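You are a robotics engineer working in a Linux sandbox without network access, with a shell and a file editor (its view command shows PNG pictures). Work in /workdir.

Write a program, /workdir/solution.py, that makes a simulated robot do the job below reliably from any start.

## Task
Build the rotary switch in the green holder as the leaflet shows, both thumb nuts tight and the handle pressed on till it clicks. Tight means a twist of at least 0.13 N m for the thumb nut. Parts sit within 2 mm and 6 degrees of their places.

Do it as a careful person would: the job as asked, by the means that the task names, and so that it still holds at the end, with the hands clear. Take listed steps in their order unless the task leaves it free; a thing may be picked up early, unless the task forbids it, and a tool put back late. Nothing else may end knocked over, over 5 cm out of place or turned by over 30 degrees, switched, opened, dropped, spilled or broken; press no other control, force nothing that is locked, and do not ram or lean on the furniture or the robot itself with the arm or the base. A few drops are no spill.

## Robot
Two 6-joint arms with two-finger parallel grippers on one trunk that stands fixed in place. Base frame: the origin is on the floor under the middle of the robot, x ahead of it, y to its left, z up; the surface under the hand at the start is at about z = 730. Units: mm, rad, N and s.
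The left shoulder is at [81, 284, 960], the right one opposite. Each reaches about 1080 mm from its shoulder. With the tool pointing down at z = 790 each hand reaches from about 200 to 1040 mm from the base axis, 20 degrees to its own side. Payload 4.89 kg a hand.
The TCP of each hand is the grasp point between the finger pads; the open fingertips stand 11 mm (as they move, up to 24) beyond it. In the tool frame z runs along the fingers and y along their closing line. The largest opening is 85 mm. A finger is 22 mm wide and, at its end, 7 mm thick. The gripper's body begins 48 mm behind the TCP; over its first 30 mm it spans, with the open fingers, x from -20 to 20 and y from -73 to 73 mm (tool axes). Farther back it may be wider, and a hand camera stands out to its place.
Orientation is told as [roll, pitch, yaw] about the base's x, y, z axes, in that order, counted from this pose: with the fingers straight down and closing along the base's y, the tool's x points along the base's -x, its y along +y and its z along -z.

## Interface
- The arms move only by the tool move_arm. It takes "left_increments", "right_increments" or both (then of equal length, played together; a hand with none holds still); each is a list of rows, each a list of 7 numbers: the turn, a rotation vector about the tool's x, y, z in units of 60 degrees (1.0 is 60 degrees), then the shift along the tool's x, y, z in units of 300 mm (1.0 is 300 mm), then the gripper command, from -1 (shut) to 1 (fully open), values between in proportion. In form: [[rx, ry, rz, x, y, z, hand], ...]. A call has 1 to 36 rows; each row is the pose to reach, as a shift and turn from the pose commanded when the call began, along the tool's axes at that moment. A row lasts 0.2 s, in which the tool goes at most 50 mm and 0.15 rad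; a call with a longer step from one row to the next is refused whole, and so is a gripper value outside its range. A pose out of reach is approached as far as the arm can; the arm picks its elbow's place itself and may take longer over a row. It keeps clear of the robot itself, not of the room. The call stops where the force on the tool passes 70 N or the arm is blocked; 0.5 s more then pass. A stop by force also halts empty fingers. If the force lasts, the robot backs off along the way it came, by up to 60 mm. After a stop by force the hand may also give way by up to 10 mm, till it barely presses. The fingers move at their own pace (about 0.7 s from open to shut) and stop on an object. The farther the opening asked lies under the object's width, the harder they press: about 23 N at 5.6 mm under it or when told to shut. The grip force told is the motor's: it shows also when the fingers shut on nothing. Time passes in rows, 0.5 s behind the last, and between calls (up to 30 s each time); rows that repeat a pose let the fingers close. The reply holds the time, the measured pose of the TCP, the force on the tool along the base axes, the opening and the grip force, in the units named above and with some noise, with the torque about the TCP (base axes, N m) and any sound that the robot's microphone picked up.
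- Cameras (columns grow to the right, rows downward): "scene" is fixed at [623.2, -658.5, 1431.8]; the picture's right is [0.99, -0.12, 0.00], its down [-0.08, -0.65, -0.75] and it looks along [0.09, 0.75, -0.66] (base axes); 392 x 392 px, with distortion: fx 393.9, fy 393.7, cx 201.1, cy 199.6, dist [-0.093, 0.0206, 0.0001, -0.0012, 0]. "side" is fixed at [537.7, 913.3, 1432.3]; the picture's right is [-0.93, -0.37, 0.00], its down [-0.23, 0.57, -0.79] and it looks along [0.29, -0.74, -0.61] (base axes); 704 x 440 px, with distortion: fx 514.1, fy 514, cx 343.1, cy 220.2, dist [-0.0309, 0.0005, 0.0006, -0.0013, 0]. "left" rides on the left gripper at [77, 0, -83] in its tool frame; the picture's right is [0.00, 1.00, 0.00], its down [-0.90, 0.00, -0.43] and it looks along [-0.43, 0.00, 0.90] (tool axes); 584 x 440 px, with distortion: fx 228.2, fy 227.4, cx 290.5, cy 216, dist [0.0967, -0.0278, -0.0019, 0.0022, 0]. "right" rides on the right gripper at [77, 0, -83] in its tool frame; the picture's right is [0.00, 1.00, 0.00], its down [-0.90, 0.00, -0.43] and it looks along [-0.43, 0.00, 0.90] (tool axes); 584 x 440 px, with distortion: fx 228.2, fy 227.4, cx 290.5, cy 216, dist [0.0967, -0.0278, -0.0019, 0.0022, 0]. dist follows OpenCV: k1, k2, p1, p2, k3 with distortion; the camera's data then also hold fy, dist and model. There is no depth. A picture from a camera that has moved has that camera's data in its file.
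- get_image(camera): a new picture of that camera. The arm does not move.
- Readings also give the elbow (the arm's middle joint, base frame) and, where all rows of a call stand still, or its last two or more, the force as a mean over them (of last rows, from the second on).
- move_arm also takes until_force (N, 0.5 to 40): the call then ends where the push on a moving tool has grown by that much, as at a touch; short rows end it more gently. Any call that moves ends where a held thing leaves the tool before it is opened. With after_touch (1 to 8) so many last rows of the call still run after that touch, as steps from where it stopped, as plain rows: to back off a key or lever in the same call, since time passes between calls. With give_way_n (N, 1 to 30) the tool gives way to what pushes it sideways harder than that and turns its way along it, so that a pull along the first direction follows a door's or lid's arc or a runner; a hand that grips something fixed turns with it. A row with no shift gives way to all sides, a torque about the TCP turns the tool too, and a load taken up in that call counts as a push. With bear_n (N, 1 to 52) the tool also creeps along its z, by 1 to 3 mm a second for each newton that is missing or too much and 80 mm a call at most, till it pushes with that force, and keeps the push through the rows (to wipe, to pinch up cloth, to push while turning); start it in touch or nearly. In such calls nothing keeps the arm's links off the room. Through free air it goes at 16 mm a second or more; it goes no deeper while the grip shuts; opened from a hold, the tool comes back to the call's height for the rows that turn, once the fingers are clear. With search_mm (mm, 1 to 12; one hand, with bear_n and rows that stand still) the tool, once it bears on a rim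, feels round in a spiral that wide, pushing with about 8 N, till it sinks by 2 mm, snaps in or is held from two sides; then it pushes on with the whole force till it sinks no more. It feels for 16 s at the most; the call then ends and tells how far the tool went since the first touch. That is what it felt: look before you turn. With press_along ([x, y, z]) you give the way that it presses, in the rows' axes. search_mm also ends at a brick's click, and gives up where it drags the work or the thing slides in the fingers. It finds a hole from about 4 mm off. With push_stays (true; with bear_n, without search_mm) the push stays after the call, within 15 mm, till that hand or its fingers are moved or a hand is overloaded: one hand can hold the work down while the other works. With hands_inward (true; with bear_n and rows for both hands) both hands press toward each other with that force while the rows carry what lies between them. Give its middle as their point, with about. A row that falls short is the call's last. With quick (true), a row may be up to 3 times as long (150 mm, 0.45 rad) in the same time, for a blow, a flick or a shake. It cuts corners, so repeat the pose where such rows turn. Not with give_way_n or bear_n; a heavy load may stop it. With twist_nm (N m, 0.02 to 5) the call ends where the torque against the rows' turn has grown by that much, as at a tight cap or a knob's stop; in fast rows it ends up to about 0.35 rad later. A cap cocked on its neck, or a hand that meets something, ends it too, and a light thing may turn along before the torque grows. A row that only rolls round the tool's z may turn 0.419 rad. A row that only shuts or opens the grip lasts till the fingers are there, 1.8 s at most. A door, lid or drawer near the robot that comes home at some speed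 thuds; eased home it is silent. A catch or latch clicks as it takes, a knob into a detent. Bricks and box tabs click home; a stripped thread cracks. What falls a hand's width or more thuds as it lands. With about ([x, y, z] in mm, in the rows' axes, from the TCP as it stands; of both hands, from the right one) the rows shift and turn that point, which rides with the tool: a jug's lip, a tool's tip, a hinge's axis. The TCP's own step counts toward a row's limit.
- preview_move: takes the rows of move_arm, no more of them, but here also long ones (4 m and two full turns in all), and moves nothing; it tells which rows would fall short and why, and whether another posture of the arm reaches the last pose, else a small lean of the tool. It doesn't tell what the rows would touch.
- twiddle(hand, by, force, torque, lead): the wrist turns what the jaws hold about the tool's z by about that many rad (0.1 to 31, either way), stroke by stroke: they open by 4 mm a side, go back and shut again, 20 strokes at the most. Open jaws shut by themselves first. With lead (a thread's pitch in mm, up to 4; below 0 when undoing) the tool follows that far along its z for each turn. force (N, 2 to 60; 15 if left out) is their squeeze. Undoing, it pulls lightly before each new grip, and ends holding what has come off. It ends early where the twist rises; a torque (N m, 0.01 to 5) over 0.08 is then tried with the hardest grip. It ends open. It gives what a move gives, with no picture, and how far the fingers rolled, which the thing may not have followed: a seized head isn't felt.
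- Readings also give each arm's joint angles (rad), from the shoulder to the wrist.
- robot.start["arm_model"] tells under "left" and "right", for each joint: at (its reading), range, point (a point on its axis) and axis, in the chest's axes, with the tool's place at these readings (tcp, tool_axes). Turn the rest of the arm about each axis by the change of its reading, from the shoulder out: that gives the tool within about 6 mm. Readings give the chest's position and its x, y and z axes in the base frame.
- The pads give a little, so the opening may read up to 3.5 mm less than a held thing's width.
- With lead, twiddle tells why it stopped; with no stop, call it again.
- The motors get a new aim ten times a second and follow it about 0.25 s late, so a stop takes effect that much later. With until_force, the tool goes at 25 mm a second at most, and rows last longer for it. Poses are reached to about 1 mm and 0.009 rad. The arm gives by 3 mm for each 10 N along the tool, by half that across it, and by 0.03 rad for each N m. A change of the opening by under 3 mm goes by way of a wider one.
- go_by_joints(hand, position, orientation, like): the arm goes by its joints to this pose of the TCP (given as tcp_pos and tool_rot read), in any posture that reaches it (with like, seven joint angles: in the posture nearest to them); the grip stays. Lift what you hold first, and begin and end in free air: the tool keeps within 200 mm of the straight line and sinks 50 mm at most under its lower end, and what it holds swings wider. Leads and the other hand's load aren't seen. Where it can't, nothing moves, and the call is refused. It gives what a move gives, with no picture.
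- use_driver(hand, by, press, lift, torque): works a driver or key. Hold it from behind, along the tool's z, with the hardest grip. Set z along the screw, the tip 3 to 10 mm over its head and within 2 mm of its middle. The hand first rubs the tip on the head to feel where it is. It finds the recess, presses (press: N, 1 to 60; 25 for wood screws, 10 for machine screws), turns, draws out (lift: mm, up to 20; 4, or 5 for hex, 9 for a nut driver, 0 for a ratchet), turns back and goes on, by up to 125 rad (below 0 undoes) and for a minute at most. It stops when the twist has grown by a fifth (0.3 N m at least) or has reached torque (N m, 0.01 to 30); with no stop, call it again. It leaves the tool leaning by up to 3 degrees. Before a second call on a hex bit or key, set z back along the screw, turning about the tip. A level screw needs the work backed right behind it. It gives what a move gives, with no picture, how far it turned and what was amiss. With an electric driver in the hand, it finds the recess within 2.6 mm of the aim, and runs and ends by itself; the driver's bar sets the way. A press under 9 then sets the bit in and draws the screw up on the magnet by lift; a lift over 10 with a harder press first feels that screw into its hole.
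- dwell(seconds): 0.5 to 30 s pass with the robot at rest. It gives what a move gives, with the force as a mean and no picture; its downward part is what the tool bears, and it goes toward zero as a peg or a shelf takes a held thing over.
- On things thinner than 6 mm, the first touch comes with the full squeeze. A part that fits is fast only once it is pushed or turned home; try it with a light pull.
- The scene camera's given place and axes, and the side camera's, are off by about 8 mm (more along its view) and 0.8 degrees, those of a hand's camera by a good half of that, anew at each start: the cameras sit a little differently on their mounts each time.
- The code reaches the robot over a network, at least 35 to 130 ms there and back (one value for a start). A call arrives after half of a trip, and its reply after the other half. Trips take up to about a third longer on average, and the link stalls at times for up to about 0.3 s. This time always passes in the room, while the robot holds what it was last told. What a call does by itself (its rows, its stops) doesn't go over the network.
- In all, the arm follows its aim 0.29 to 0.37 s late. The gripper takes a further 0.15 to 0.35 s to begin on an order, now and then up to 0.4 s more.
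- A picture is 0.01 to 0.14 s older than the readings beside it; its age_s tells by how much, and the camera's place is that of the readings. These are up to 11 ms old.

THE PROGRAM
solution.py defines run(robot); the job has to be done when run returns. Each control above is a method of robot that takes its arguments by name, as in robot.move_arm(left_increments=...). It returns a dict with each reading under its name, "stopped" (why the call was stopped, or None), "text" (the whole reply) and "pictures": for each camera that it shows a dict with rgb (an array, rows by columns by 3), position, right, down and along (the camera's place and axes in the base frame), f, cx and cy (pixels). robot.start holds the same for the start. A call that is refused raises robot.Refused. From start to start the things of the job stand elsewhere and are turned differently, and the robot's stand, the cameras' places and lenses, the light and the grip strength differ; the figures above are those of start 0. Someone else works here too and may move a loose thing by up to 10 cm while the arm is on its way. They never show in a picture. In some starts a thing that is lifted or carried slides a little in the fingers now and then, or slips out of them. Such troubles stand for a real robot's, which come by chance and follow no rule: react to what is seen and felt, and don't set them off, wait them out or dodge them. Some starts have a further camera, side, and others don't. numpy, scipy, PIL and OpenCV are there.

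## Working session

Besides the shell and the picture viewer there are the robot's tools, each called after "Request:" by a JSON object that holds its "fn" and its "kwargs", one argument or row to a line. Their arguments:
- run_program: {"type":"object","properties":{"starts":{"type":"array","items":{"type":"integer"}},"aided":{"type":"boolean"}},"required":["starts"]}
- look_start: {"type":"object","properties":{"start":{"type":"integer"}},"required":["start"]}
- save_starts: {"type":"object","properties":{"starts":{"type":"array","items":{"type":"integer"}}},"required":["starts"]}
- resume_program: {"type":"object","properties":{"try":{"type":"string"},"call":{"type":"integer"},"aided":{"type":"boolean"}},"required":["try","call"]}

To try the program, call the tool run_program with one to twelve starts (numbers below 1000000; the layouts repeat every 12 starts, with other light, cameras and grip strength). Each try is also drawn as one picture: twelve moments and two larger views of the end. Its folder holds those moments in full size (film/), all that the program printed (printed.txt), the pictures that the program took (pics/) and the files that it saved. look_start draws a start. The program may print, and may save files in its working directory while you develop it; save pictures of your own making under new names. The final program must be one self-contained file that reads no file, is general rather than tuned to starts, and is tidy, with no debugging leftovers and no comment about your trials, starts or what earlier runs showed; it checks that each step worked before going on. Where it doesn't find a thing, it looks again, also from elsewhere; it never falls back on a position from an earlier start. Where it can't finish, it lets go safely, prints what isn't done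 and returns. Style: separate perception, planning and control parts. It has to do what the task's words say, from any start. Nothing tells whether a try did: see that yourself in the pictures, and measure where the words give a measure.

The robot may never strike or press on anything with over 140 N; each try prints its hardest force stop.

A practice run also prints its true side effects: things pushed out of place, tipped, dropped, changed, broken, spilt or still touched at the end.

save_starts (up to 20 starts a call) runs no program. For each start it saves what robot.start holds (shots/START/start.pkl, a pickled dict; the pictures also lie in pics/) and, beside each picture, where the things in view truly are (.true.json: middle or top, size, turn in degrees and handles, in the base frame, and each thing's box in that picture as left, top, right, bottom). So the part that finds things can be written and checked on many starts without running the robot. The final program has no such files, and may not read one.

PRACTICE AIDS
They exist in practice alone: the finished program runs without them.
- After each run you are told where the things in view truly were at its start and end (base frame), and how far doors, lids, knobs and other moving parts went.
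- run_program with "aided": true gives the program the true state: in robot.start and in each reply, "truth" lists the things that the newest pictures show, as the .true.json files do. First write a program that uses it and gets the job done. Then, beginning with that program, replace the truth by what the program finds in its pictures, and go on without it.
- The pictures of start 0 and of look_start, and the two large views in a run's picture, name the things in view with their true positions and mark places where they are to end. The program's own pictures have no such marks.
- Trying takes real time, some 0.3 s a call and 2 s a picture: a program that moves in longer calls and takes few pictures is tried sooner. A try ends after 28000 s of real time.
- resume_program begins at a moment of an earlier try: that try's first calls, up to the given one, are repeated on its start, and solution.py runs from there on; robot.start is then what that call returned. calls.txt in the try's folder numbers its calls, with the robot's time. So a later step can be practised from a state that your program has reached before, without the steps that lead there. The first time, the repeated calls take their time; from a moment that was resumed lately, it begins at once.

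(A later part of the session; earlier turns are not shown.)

View /workdir/tmp/a.png

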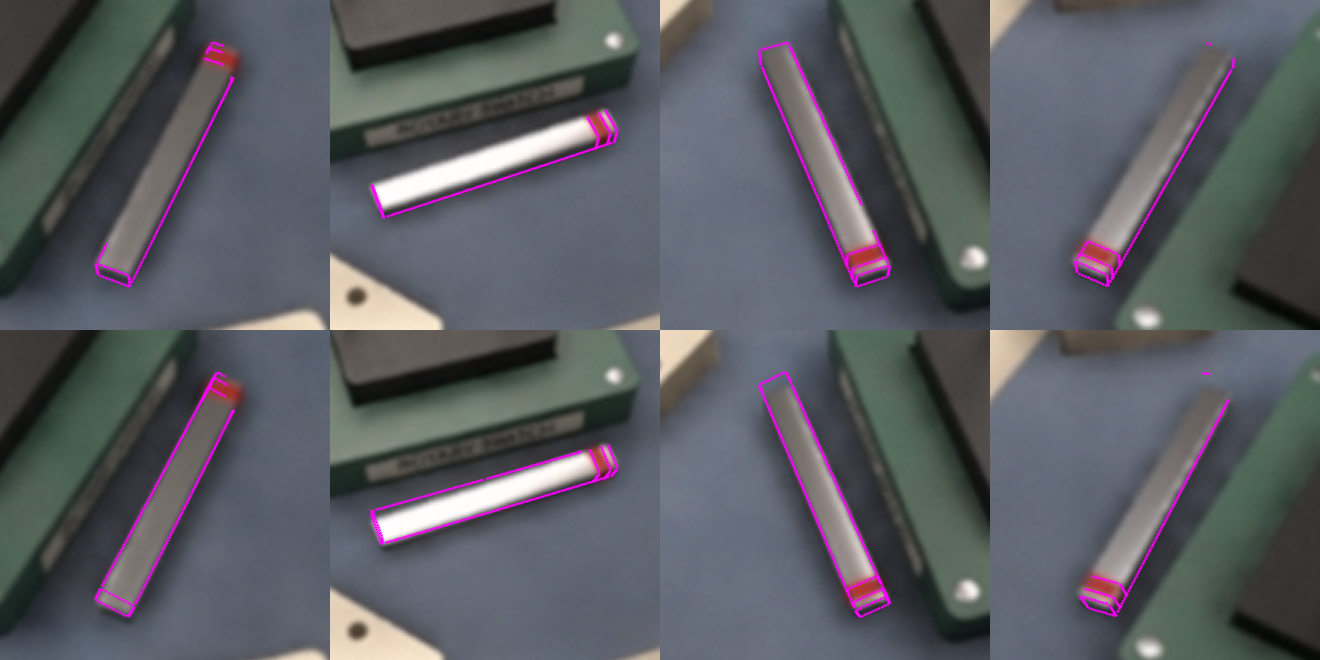

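```bash
cd /workdir; ls; wc -l src/*.py; cat src/a_head.py src/b_geometry.py src/c_kit.py
```

```text
data
dev
pics
runs
shots
solution.py
src
start0
tmp
    14 src/a_head.py
   157 src/b_geometry.py
   378 src/c_kit.py
   582 src/d_perception.py
   103 src/e_bench.py
   350 src/f_planning.py
   218 src/g_control.py
   462 src/h_job.py
  2264 total
"""Builds the rotary switch in the green holder, step by step as the leaflet shows.

Sections: geometry, the kit (shapes and steps), perception, planning, control, the job.
Lengths are in mm, angles in rad, forces in N; poses are in the base frame unless named otherwise.
"""
import re
from dataclasses import dataclass
from functools import cached_property
from itertools import islice, product

import cv2
import numpy as np
from scipy.spatial.transform import Rotation


# ======================================================================================
# Geometry
# ======================================================================================

UP = np.array([0.0, 0.0, 1.0])
FINGERS_DOWN = np.diag([-1.0, 1.0, -1.0])
QUARTER = np.pi / 2


def turn(vector):
    """Rotation matrix of a rotation vector."""
    return cv2.Rodrigues(np.asarray(vector, float))[0]


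def turn_vector(matrix):
    return Rotation.from_matrix(matrix).as_rotvec()


def about_z(angle):
    c, s = np.cos(angle), np.sin(angle)
    return np.array([[c, -s, 0.0], [s, c, 0.0], [0.0, 0.0, 1.0]])


def wrap(angle, period=2 * np.pi):
    return (angle + period / 2) % period - period / 2


def norm(vectors):
    return np.linalg.norm(vectors, axis=-1)


def unit(vectors):
    return vectors / np.maximum(norm(vectors), 1e-9)[..., None]


class Pose:
    """A rigid placement: position p and axes R (as columns)."""

    def __init__(self, p=(0, 0, 0), R=None):
        self.p = np.array(p, float)
        self.R = np.eye(3) if R is None else R

    @staticmethod
    def upright(x, y, z, yaw=0.0):
        return Pose((x, y, z), about_z(yaw))

    def __matmul__(self, other):
        return Pose(self.p + self.R @ other.p, self.R @ other.R)

    def inverse(self):
        return Pose(-self.R.T @ self.p, self.R.T)

    def apply(self, points):
        return np.asarray(points) @ self.R.T + self.p

    def local(self, points):
        return (np.asarray(points) - self.p) @ self.R

    def shifted(self, by):
        return Pose(self.p + by, self.R)

    def raised(self, by):
        return self.shifted(UP * by)

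    def at_height(self, z):
        return self.raised(z - self.p[2])

    def spun(self, angle, pivot):
        """Turned about the upright line through the pivot."""
        spin = about_z(angle)
        return Pose(pivot + spin @ (self.p - pivot), spin @ self.R)

    @property
    def yaw(self):
        return np.arctan2(self.R[1, 0], self.R[0, 0])

    @property
    def tilt(self):
        return np.arccos(np.clip(self.R[2, 2], -1, 1))


def distance_between(a, b):
    """The level distance between two poses."""
    return norm((a.p - b.p)[:2])


def close_to(a, b, distance, angle):
    return norm(a.p - b.p) < distance and norm(turn_vector(a.R.T @ b.R)) < angle


def mean_pose(poses):
    return Pose(np.mean([p.p for p in poses], 0), Rotation.from_matrix([p.R for p in poses]).mean().as_matrix())


def tool_axes(yaw, lean=(0.0, 0.0)):
    """Axes of a tool turned by yaw whose fingers then swing from straight down toward lean (x, y)."""
    return turn((lean[1], -lean[0], 0.0)) @ about_z(yaw) @ FINGERS_DOWN


def yaw_and_lean(axes):
    """The inverse of tool_axes."""
    lean = unit(axes[:2, 2]) * np.arccos(np.clip(-axes[2, 2], -1, 1))
    flat = turn((-lean[1], lean[0], 0.0)) @ axes @ FINGERS_DOWN
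    return np.arctan2(flat[1, 0], flat[0, 0]), lean


class Kinematics:
    """Reach and wrist range of one arm, from the arm model that the robot reports."""

    MAX_STRETCH = 0.998
    MIN_STRETCH = 0.3

    def __init__(self, model, chest):
        points = np.array(model['point'], float)
        hinge = np.array(model['axis'][1], float)
        tcp, along = np.array(model['tcp'], float), np.array(model['tool_axes'][2], float)

        def span(a, b):
            return norm(np.cross(b - a, hinge))

        self.shoulder = points[0] + chest
        self.length = span(points[1], points[3]) + span(points[3], points[4])
        self.hand = abs((tcp - points[5]) @ along)
        wrist = tcp - self.hand * along
        self.offset = (wrist - points[0]) @ hinge
        self.knuckle = span(points[4], wrist)
        self.roll_limit = model['range'][6][1] - 0.1

    def _posture(self, pose):
        wrist = pose.p - self.hand * pose.R[:, 2] - self.shoulder
        distance = max(norm(wrist[:2]), abs(self.offset) + 1)
        heading = np.arctan2(wrist[1], wrist[0]) - np.arcsin(self.offset / distance)
        hinge = np.array([-np.sin(heading), np.cos(heading), 0.0])
        outward = unit(np.cross(pose.R[:, 2], hinge))
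        stretch = norm(wrist - self.offset * hinge - self.knuckle * outward) / self.length
        roll = np.arctan2(pose.R[:, 1] @ -outward, pose.R[:, 1] @ np.cross(outward, pose.R[:, 2]))
        return heading, stretch, roll

    def heading(self, pose):
        return self._posture(pose)[0]

    def stretch(self, pose):
        return self._posture(pose)[1]

    def roll(self, pose):
        return self._posture(pose)[2]

    def reaches(self, *poses):
        return all(self.MIN_STRETCH < stretch < self.MAX_STRETCH and abs(roll) < self.roll_limit
                   for _, stretch, roll in map(self._posture, poses))

    def unwound_yaw(self, pose):
        """The tool's yaw, counted so that going evenly between two of them keeps the wrist in range."""
        near = self.heading(pose) + self.roll(pose)
        return near + wrap(yaw_and_lean(pose.R)[0] - near)


# ======================================================================================
# The hand and the kit
# ======================================================================================

TABLE = 730.0
FULL_GAP = 85.0
CAMERA_TILT = np.arctan2(0.43, 0.9028)
CAMERA_IN_TOOL = Pose((76.9, 0.0, -82.75), np.array([[0, -np.cos(CAMERA_TILT), -np.sin(CAMERA_TILT)],
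                                                     [1, 0, 0],
                                                     [0, -np.sin(CAMERA_TILT), np.cos(CAMERA_TILT)]]))


def fingertip(gap):
    """How far the fingertips stand beyond the TCP: they swing on links as the gripper shuts."""
    return np.sqrt(57.5 ** 2 - (37 - (85.4 - gap) / 2) ** 2) - 33


FINGER_BOXES = 5


def hand_boxes(gap):
    """The hand as boxes (low corner, high corner) in the tool frame; each has a mirror image in y."""
    half, tip = gap / 2, fingertip(gap)
    return np.array([
        [(-11, half, tip - 5), (11, half + 7, tip)],
        [(-11, half, tip - 38), (11, half + 13, tip - 5)],
        [(-14, half, tip - 58), (14, half + 31, tip - 38)],
        [(-19.5, 7, -48), (19.5, half + 19, tip - 37)],
        [(-20, 0, -107), (20, 62 + half * 0.28, -48)],
        [(-58, 0, -150), (40, 40, -85)],
        [(40, 0, -130), (98, 28, -78)],
        [(-60, 0, -310), (60, 60, -150)]], float)


@dataclass(frozen=True)
class Prism:
    """An upright block or, if hollow, a recess. Its plan is a rounded rectangle or (radius None) an ellipse."""
    size: tuple
    span: tuple
    radius: float | None = 0.0
    at: tuple = (0.0, 0.0)
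    hollow: bool = False
    trust: tuple = (1.0, 0.3, 0.6)      # how well its top edge, foot and flanks show in pictures

    def outline(self, spacing):
        """Points round the plan and their outward normals."""
        half = np.array(self.size) / 2
        if self.radius is None:
            angles = np.linspace(0, 2 * np.pi, max(8, int(np.pi * half.sum() / spacing)), endpoint=False)
            circle = np.c_[np.cos(angles), np.sin(angles)]
            return circle * half + self.at, unit(circle / half)
        points, normals = [], []
        for quadrant in range(4):
            a, b = half[::-1] if quadrant % 2 else half
            straight = b - max(self.radius, 0.7)
            along = np.linspace(-straight, straight, max(2, int(2 * straight / spacing) + 1))
            count = int(self.radius * QUARTER / spacing)
            angles = (np.arange(count) + 0.5) / max(count, 1) * QUARTER
            arc = np.c_[np.cos(angles), np.sin(angles)]
            flat = about_z(quadrant * QUARTER)[:2, :2].T
            points += [np.c_[np.full(len(along), a), along] @ flat, ((a, b) + (arc - 1) * self.radius) @ flat]
            normals += [np.tile(flat[0], (len(along), 1)), arc @ flat]
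        return np.concatenate(points) + self.at, np.concatenate(normals)

    def grid(self, step):
        """Points over the top."""
        x, y = (np.arange(-int(s / 2 / step), int(s / 2 / step) + 1) * step + c for s, c in zip(self.size, self.at))
        points = np.array([(a, b, self.span[1]) for a, b in product(x, y)])
        return points[self.covers(points)]

    def covers(self, points, margin=0.0):
        """Which points lie within the plan, grown by the margin."""
        x, y = np.abs(points[..., 0] - self.at[0]), np.abs(points[..., 1] - self.at[1])
        a, b = (max(size / 2 + margin, 0.01) for size in self.size)
        if self.radius is None:
            return (x / a) ** 2 + (y / b) ** 2 <= 1
        r = self.radius
        return np.maximum(x - a + r, 0) ** 2 + np.maximum(y - b + r, 0) ** 2 <= r * r


def recess(size, span, radius=0.0, at=(0.0, 0.0), floor=0.0, rim=1.0):
    return Prism(size, span, radius, at, True, (rim, floor, 0.0))


def mark(size, z, radius=0.0, at=(0.0, 0.0), trust=1.0):
    """Something flat on a face, which shows by its outline only."""
    return Prism(size, (z - 0.01, z), radius, at, True, (trust, 0.0, 0.0))


class Shape:
    """A thing as prisms in its own frame, whose origin is the middle of its underside.

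    Its tips are the turns (about x and y, in degrees) with which it may come to rest after a fall.
    Its anchor is the point by whose colour it is then spotted.
    """

    def __init__(self, name, colour, prisms, symmetry=np.pi, tips=(), anchor=None):
        self.name, self.colour, self.prisms, self.symmetry = name, colour, prisms, symmetry
        self.attitudes = [turn(np.radians([x, y, 0])) for x, y in ((0, 0), *tips)]
        self.blocks = [p for p in prisms if not p.hollow]
        self.height = max(p.span[1] for p in self.blocks)
        self.radius = max(norm(p.outline(1.0)[0]).max() for p in self.blocks)
        self.spacing = float(np.clip(self.radius / 16, 0.9, 3.0))
        rims = [(p, *p.outline(self.spacing), z, trust) for p in prisms
                for z, trust in zip(p.span[::-1], p.trust) if trust]
        self.rim_points = np.concatenate([np.c_[xy, np.full(len(xy), z)] for _, xy, _, z, _ in rims])
        self.rim_tangents = np.concatenate([np.c_[-n[:, 1], n[:, 0], np.zeros(len(n))] for _, _, n, _, _ in rims])
        self.rim_trust = np.concatenate([np.full(len(xy), trust) for _, xy, _, _, trust in rims])
        self.flanks = [(p, p.outline(0.4)[0]) for p in self.blocks if p.trust[2]]
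        self.levels = np.unique([z for p in prisms for z in p.span] + list(np.arange(4.0, self.height, 4.0)))
        self.skin = self._skin()
        self.box = np.array([self.skin.min(0), self.skin.max(0)])
        self.middle = self.box.mean(0)
        self.size = self.box[1] - self.box[0]
        self.anchor = self.middle if anchor is None else np.array(anchor, float)
        self.face = self._face()
        self.girdle = self.skin[np.abs(self.skin[:, 2] - self.anchor[2]) < 4] * (0.8, 0.8, 0) + self.anchor * UP

    @property
    def is_plate(self):
        return self.radius > 25

    def resting_poses(self, place):
        """Its pose in each attitude, with its anchor over the place and its lowest point level with it."""
        return [Pose(place - (*(axes @ self.anchor)[:2], (self.skin @ axes[2]).min()), axes)
                for axes in self.attitudes]

    def _skin(self):
        """Points over the outside, for keeping clear of it."""
        rings = []
        for block in self.blocks:
            outline = block.outline(3.0)[0]
            for z in np.linspace(*block.span, 2 + int(np.diff(block.span)[0] / (8 if self.is_plate else 4))):
                rings.append(np.c_[outline, np.full(len(outline), z)])
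            rings.append(block.grid(8.0))
        return np.concatenate(rings)

    def _face(self):
        """Points on the first block's top, away from edges, where its colour shows."""
        block = self.prisms[0]
        top = block.grid(self.spacing * 1.3)
        keep = block.covers(top, -1.0)
        for other in self.prisms[1:]:
            if other.span[1] >= block.span[1] > other.span[0] - 0.1 and other.span[1] - other.span[0] > 0.1:
                keep &= ~other.covers(top, 1.0)
        return top[keep]

    def solid(self, points, margin=0.0):
        inside = np.zeros(points.shape[:-1], bool)
        for prism in self.prisms:
            grow = -margin if prism.hollow else margin
            within = (points[..., 2] > prism.span[0]) & (points[..., 2] < prism.span[1]) & prism.covers(points, grow)
            inside = inside & ~within if prism.hollow else inside | within
        return inside

    def hides(self, points, eye, margin=-0.15):
        """Which points this shape hides from the eye; all in its own frame."""
        rays, steepness = unit(eye - points), unit(eye - self.middle)[2]
        levels = np.r_[self.levels - 0.05 * np.sign(steepness), self.levels + 0.4 * np.sign(steepness)]
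        lengths = (levels - points[:, 2:]) / np.where(np.abs(rays[:, 2:]) < 1e-3, 1e-3, rays[:, 2:])
        if abs(steepness) < 0.6:
            lengths = np.c_[lengths, np.tile(0.4 * 1.6 ** np.arange(9), (len(points), 1))]
        ahead = (lengths > 0.12) & (lengths < norm(eye - points)[:, None])
        return (self.solid(points[:, None] + lengths[..., None] * rays[:, None], margin) & ahead).any(1)

    def edges(self, eye, up):
        """Points on the edges that show from the eye, their tangents and how far each is trusted."""
        points, tangents, trust = [self.rim_points], [self.rim_tangents], [self.rim_trust]
        for block, outline in self.flanks:
            to_middle, to_outline = np.array(block.at) - eye[:2], outline - eye[:2]
            if block.covers(eye, 2.0):
                continue
            bearing = np.arctan2(to_outline @ (-to_middle[1], to_middle[0]), to_outline @ to_middle)
            z = np.arange(block.span[0] + 1.5, block.span[1] - 1, self.spacing * (1.5 if up[2] > 0.8 else 1.0))
            for index in (bearing.argmin(), bearing.argmax()):
                points.append(np.c_[np.tile(outline[index], (len(z), 1)), z])
                tangents.append(np.tile(UP, (len(z), 1)))
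                trust.append(np.full(len(z), block.trust[2]))
        points, tangents, trust = map(np.concatenate, (points, tangents, trust))
        if up[2] < 0.8:
            trust = np.where(points @ up > (self.skin @ up).min() + 1.5, 1.0, 0.3)
        seen = ~self.hides(points, eye)
        return points[seen], tangents[seen], trust[seen]


@dataclass(eq=False)
class Thing:
    """A shape at a pose, with how strongly the pictures speak for it."""
    shape: Shape
    pose: Pose
    score: float = 1.0

    @property
    def skin(self):
        return self.pose.apply(self.shape.skin)

    @property
    def middle(self):
        return self.pose.apply(self.shape.middle)

    @property
    def footing(self):
        """The point under its anchor that is level with its lowest point."""
        return np.array([*self.pose.apply(self.shape.anchor)[:2], self.skin[:, 2].min()])

    @property
    def heading(self):
        """The direction of the more level of its x and y axes."""
        axis = self.pose.R[:, np.abs(self.pose.R[2, :2]).argmin()]
        return np.arctan2(axis[1], axis[0])

    @property
    def is_upright(self):
        """Whether it stands as the kit was laid out: on the table or, for the spindle, at the height of its stand."""
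        level = TABLE + (SPINDLE_IN_STAND.p[2] if self.shape is SPINDLE else 0.0)
        return self.pose.tilt < 0.01 and abs(self.pose.p[2] - level) < 0.1

    def in_line_with(self, seat):
        """Whether it is in the seat or on the straight way down into it."""
        askew = wrap(self.pose.yaw - seat.yaw, self.shape.symmetry) if self.shape.symmetry else 0.0
        return distance_between(self.pose, seat) < 3.5 and self.pose.tilt < 0.3 and abs(askew) < 0.25

    def is_seen_in(self, seat):
        return self.score > 0.3 and self.in_line_with(seat) and self.pose.tilt < 0.1 and norm(self.pose.p - seat.p) < 2.6

    def hides(self, points, eye, margin):
        return self.shape.hides(self.pose.local(points), self.pose.local(eye), margin)

    def covers(self, points, margin=0.0):
        """Which points lie within its plan."""
        if self.pose.tilt > 0.5:
            return norm((np.asarray(points)[..., None, :] - self.skin)[..., :2]).min(-1) < margin + 4
        return np.any([block.covers(self.pose.local(points), margin) for block in self.shape.blocks], 0)


ROD_OFFSET = 31.0
BRIDGE_OFFSET = 19.0
SIDES = (-1, 1)


def rod_holes(height):
    return [recess((6.1, 6.1), (0, height), None, (s * ROD_OFFSET, 0), floor=0.02) for s in SIDES]


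def cam(name, colour, size):
    return Shape(name, colour, [Prism(size, (0, 10.8), None), recess((10.6, 7.6), (0, 10.8), floor=0.02)],
                 tips=[(90, 0) if size[0] > size[1] else (0, 90)])


def screws(at, z):
    return [mark((6.4, 6.4), z + 0.8, None, (x * at[0], y * at[1]), 0.4) for x in SIDES for y in SIDES]


LEAFLET = Shape('leaflet', 'ivory', [Prism((297, 420), (0, 1), at=(148.5, 0), trust=(1, 0, 0))])
LEAFLET_AXES = turn((0, -np.pi / 3, 0))
HOLDER = Shape('holder', 'green', [Prism((124.5, 99.8), (0, 17.8), 5, trust=(1, 0.1, 0.3)),
                                   recess((77, 57), (10, 17.8), floor=0.3), *screws((54.5, 43), 17.8)])
STAND = Shape('spindle stand', 'green', [Prism((55, 45), (0, 21.8), 5), *screws((19.5, 15.5), 21.8)])
LEANING = ((12, 0), (0, 10))
OVERTURNED = ((90, 0), (0, 90), (180, 0))
SPINDLE = Shape('spindle', 'red', [Prism((10, 7), (0, 87.5), trust=(0.5, 0.02, 1.0)),
                                   Prism((10, 7), (80.3, 84.8), trust=(0.3, 0.3, 0.0))],
                tips=((90, 0), (78, 0), (102, 0), (0, 90)), anchor=(0, 0, 82.5))
REAR_PLATE = Shape('rear plate', 'black', [
    Prism((76, 56), (0, 17.8), 4), recess((10.6, 7.5), (8, 17.8)),
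    *[Prism((4.6, 4.6), (17.8, 80.5), None, (s * ROD_OFFSET, 0), trust=(0.2, 0, 0.7)) for s in SIDES]], tips=LEANING)
UNDERSIDE = recess((32, 51), (0, 7), floor=0.02, rim=0.0)
DECK = Shape('deck', 'ivory', [
    Prism((75.8, 56), (0, 14.9), 3.6), *rod_holes(14.9), UNDERSIDE,
    *[recess((17, 10), (10.5, 14.9), at=(0, s * BRIDGE_OFFSET)) for s in SIDES],
    recess((26, 24.2), (10.5, 14.9), 4), recess((14.8, 12), (7, 10.5), 2, floor=0.02)], tips=LEANING + OVERTURNED)
FRONT_PLATE = Shape('front plate', 'black', [
    Prism((76, 55.8), (0, 10.9), 4), *rod_holes(10.9), UNDERSIDE,
    Prism((19.6, 16.8), (10.9, 17), trust=(0.7, 0.2, 0.3)), recess((14, 11), (7, 17), 2, floor=0.02)],
    tips=LEANING + OVERTURNED)
MARKING_PLATE = Shape('marking plate', 'yellow', [Prism((40, 52), (0, 7.8), 4), recess((21, 18), (0, 7.8))],
                      tips=((15, 0), (0, 20)))
RED_CAM = cam('red cam', 'red', (23.8, 17))
YELLOW_CAM = cam('yellow cam', 'yellow', (19, 21.8))
BLUE_CAM = cam('blue cam', 'blue', (21.8, 20))
BRIDGE = Shape('bridge', 'contact', [Prism((15.7, 9), (0, 10.6), 1), mark((13.4, 4.6), 11.3, trust=0.8),
                                     *[mark((3.6, 3.6), 11.6, None, (s * 4.8, 0), 0.3) for s in SIDES]],
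               tips=OVERTURNED)
NUT = Shape('thumb nut', 'brass', [Prism((17.2, 17.2), (3.5, 12), None), mark((5, 5), 12.7, None),
                                   Prism((12.6, 12.6), (0, 3.5), None, trust=(0, 0.1, 0.3)),
                                   mark((5, 5), -0.1, None)], 0, tips=((90, 0), (180, 0)))
HANDLE = Shape('handle', 'red', [Prism((37, 11.2), (9.3, 25), 3.5, trust=(1, 0.2, 0.6)),
                                 Prism((25.7, 25.7), (0, 9.3), None, trust=(0.6, 0.3, 0.6))],
               tips=((112, 0), (180, 0), (0, 90)))

SPINDLE_IN_STAND = Pose((0, 0, 4))


@dataclass(frozen=True)
class Grip:
    """How the fingers take a part."""
    along: str              # the part's axis along which they close
    width: float
    tip: float              # height of the fingertips over its underside
    offset: float = 0.0     # of the fingers from its middle, across the closing line
    pivot: float = 10.0     # how far behind the fingertips a pitched hand keeps that offset

    def hold(self, pitch=0.0):
        """The tool's pose in the part's frame, with the fingers pitched about the closing line."""
        yaw = QUARTER if self.along == 'x' else 0.0
        across = about_z(yaw)[:, 0]
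        axes = tool_axes(yaw, across[:2] * pitch)
        tips = across * (self.offset + self.pivot * np.sin(pitch)) + UP * (self.tip + 11 * abs(np.sin(pitch)))
        return Pose(tips - axes[:, 2] * fingertip(self.width), axes)


FITTING_GRIPS = {       # these leave the fingers room where the part goes
    REAR_PLATE: [Grip('y', 56, 9.5, pivot=52)],
    SPINDLE: [Grip('x', 10, 66)],
    DECK: [Grip('y', 56, 8.5)],
    RED_CAM: [Grip('y', 17, 5.5)],
    YELLOW_CAM: [Grip('x', 19, 5.5), Grip('y', 21.8, 5.5)],
    BLUE_CAM: [Grip('y', 20, 5.5)],
    BRIDGE: [Grip('x', 16, 5.5, -6.5), Grip('x', 16, 5.5, 6.5)],
    FRONT_PLATE: [Grip('y', 56, 3)],
    NUT: [Grip('y', 17.2, 1.8)],
    MARKING_PLATE: [Grip('y', 52, 2)],
    HANDLE: [Grip('y', 13.0, 11.5)]}


def shifting_grips(shape):
    """Grips that will do for moving a part to another place on the table."""
    if shape in (REAR_PLATE, NUT):
        return FITTING_GRIPS[shape]
    if shape is HANDLE:
        return [*FITTING_GRIPS[shape], Grip('x', 37.5, 13)]
    block = shape.blocks[0]
    tip = max(2.0, block.span[0] + 2, block.span[1] - 12)
    return [Grip('y', block.size[1], tip), Grip('x', block.size[0], tip)]


@dataclass(frozen=True)
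class Step:
    """One part of the leaflet. Its seat is in the holder's frame, whose x runs along the line of the rods."""
    name: str
    shape: Shape
    seat: Pose
    entry: float        # the height of its underside at which it first meets the others

    @property
    def end(self):
        """Its place in the finished switch: a nut runs on down from its seat."""
        return self.seat.at_height(PLATE_TOP) if self.shape is NUT else self.seat

    @property
    def waiting_height(self):
        """Where it is held for a last look before it goes down."""
        return (self.entry if self.shape in (REAR_PLATE, SPINDLE) else SPINDLE_TOP) + 9


SPINDLE_TOP = 103.0
ROD_TOP = 91.0
PLATE_TOP = 84.0
THREAD_START = 88.5         # a nut's underside when it rests on the rod's end
NUT_PITCH = 0.8


def leaflet_steps():
    def step(name, shape, entry, x=0.0, y=0.0, z=0.0, yaw=0.0):
        return Step(name, shape, Pose.upright(x, y, z, yaw), entry)

    steps = [step('rear plate', REAR_PLATE, HOLDER.height, z=10), step('spindle', SPINDLE, 28, z=15)]
    for level, shape in enumerate((RED_CAM, YELLOW_CAM, BLUE_CAM)):
        z = 28 + 15 * level
        steps += [step(f'deck {level + 1}', DECK, SPINDLE_TOP, z=z), step(shape.name, shape, SPINDLE_TOP, z=z + 10.5)]
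        steps += [step(f'bridge {2 * level + n + 1}', BRIDGE, z + 15, y=side * BRIDGE_OFFSET, z=z + 10.5)
                  for n, side in enumerate(SIDES)]
    steps.append(step('front plate', FRONT_PLATE, SPINDLE_TOP, z=73))
    steps += [step(f'thumb nut {n + 1}', NUT, ROD_TOP, x=side * ROD_OFFSET, z=THREAD_START)
              for n, side in enumerate(SIDES)]
    return steps + [step('marking plate', MARKING_PLATE, SPINDLE_TOP, z=PLATE_TOP),
                    step('handle', HANDLE, SPINDLE_TOP, z=93, yaw=QUARTER)]
```

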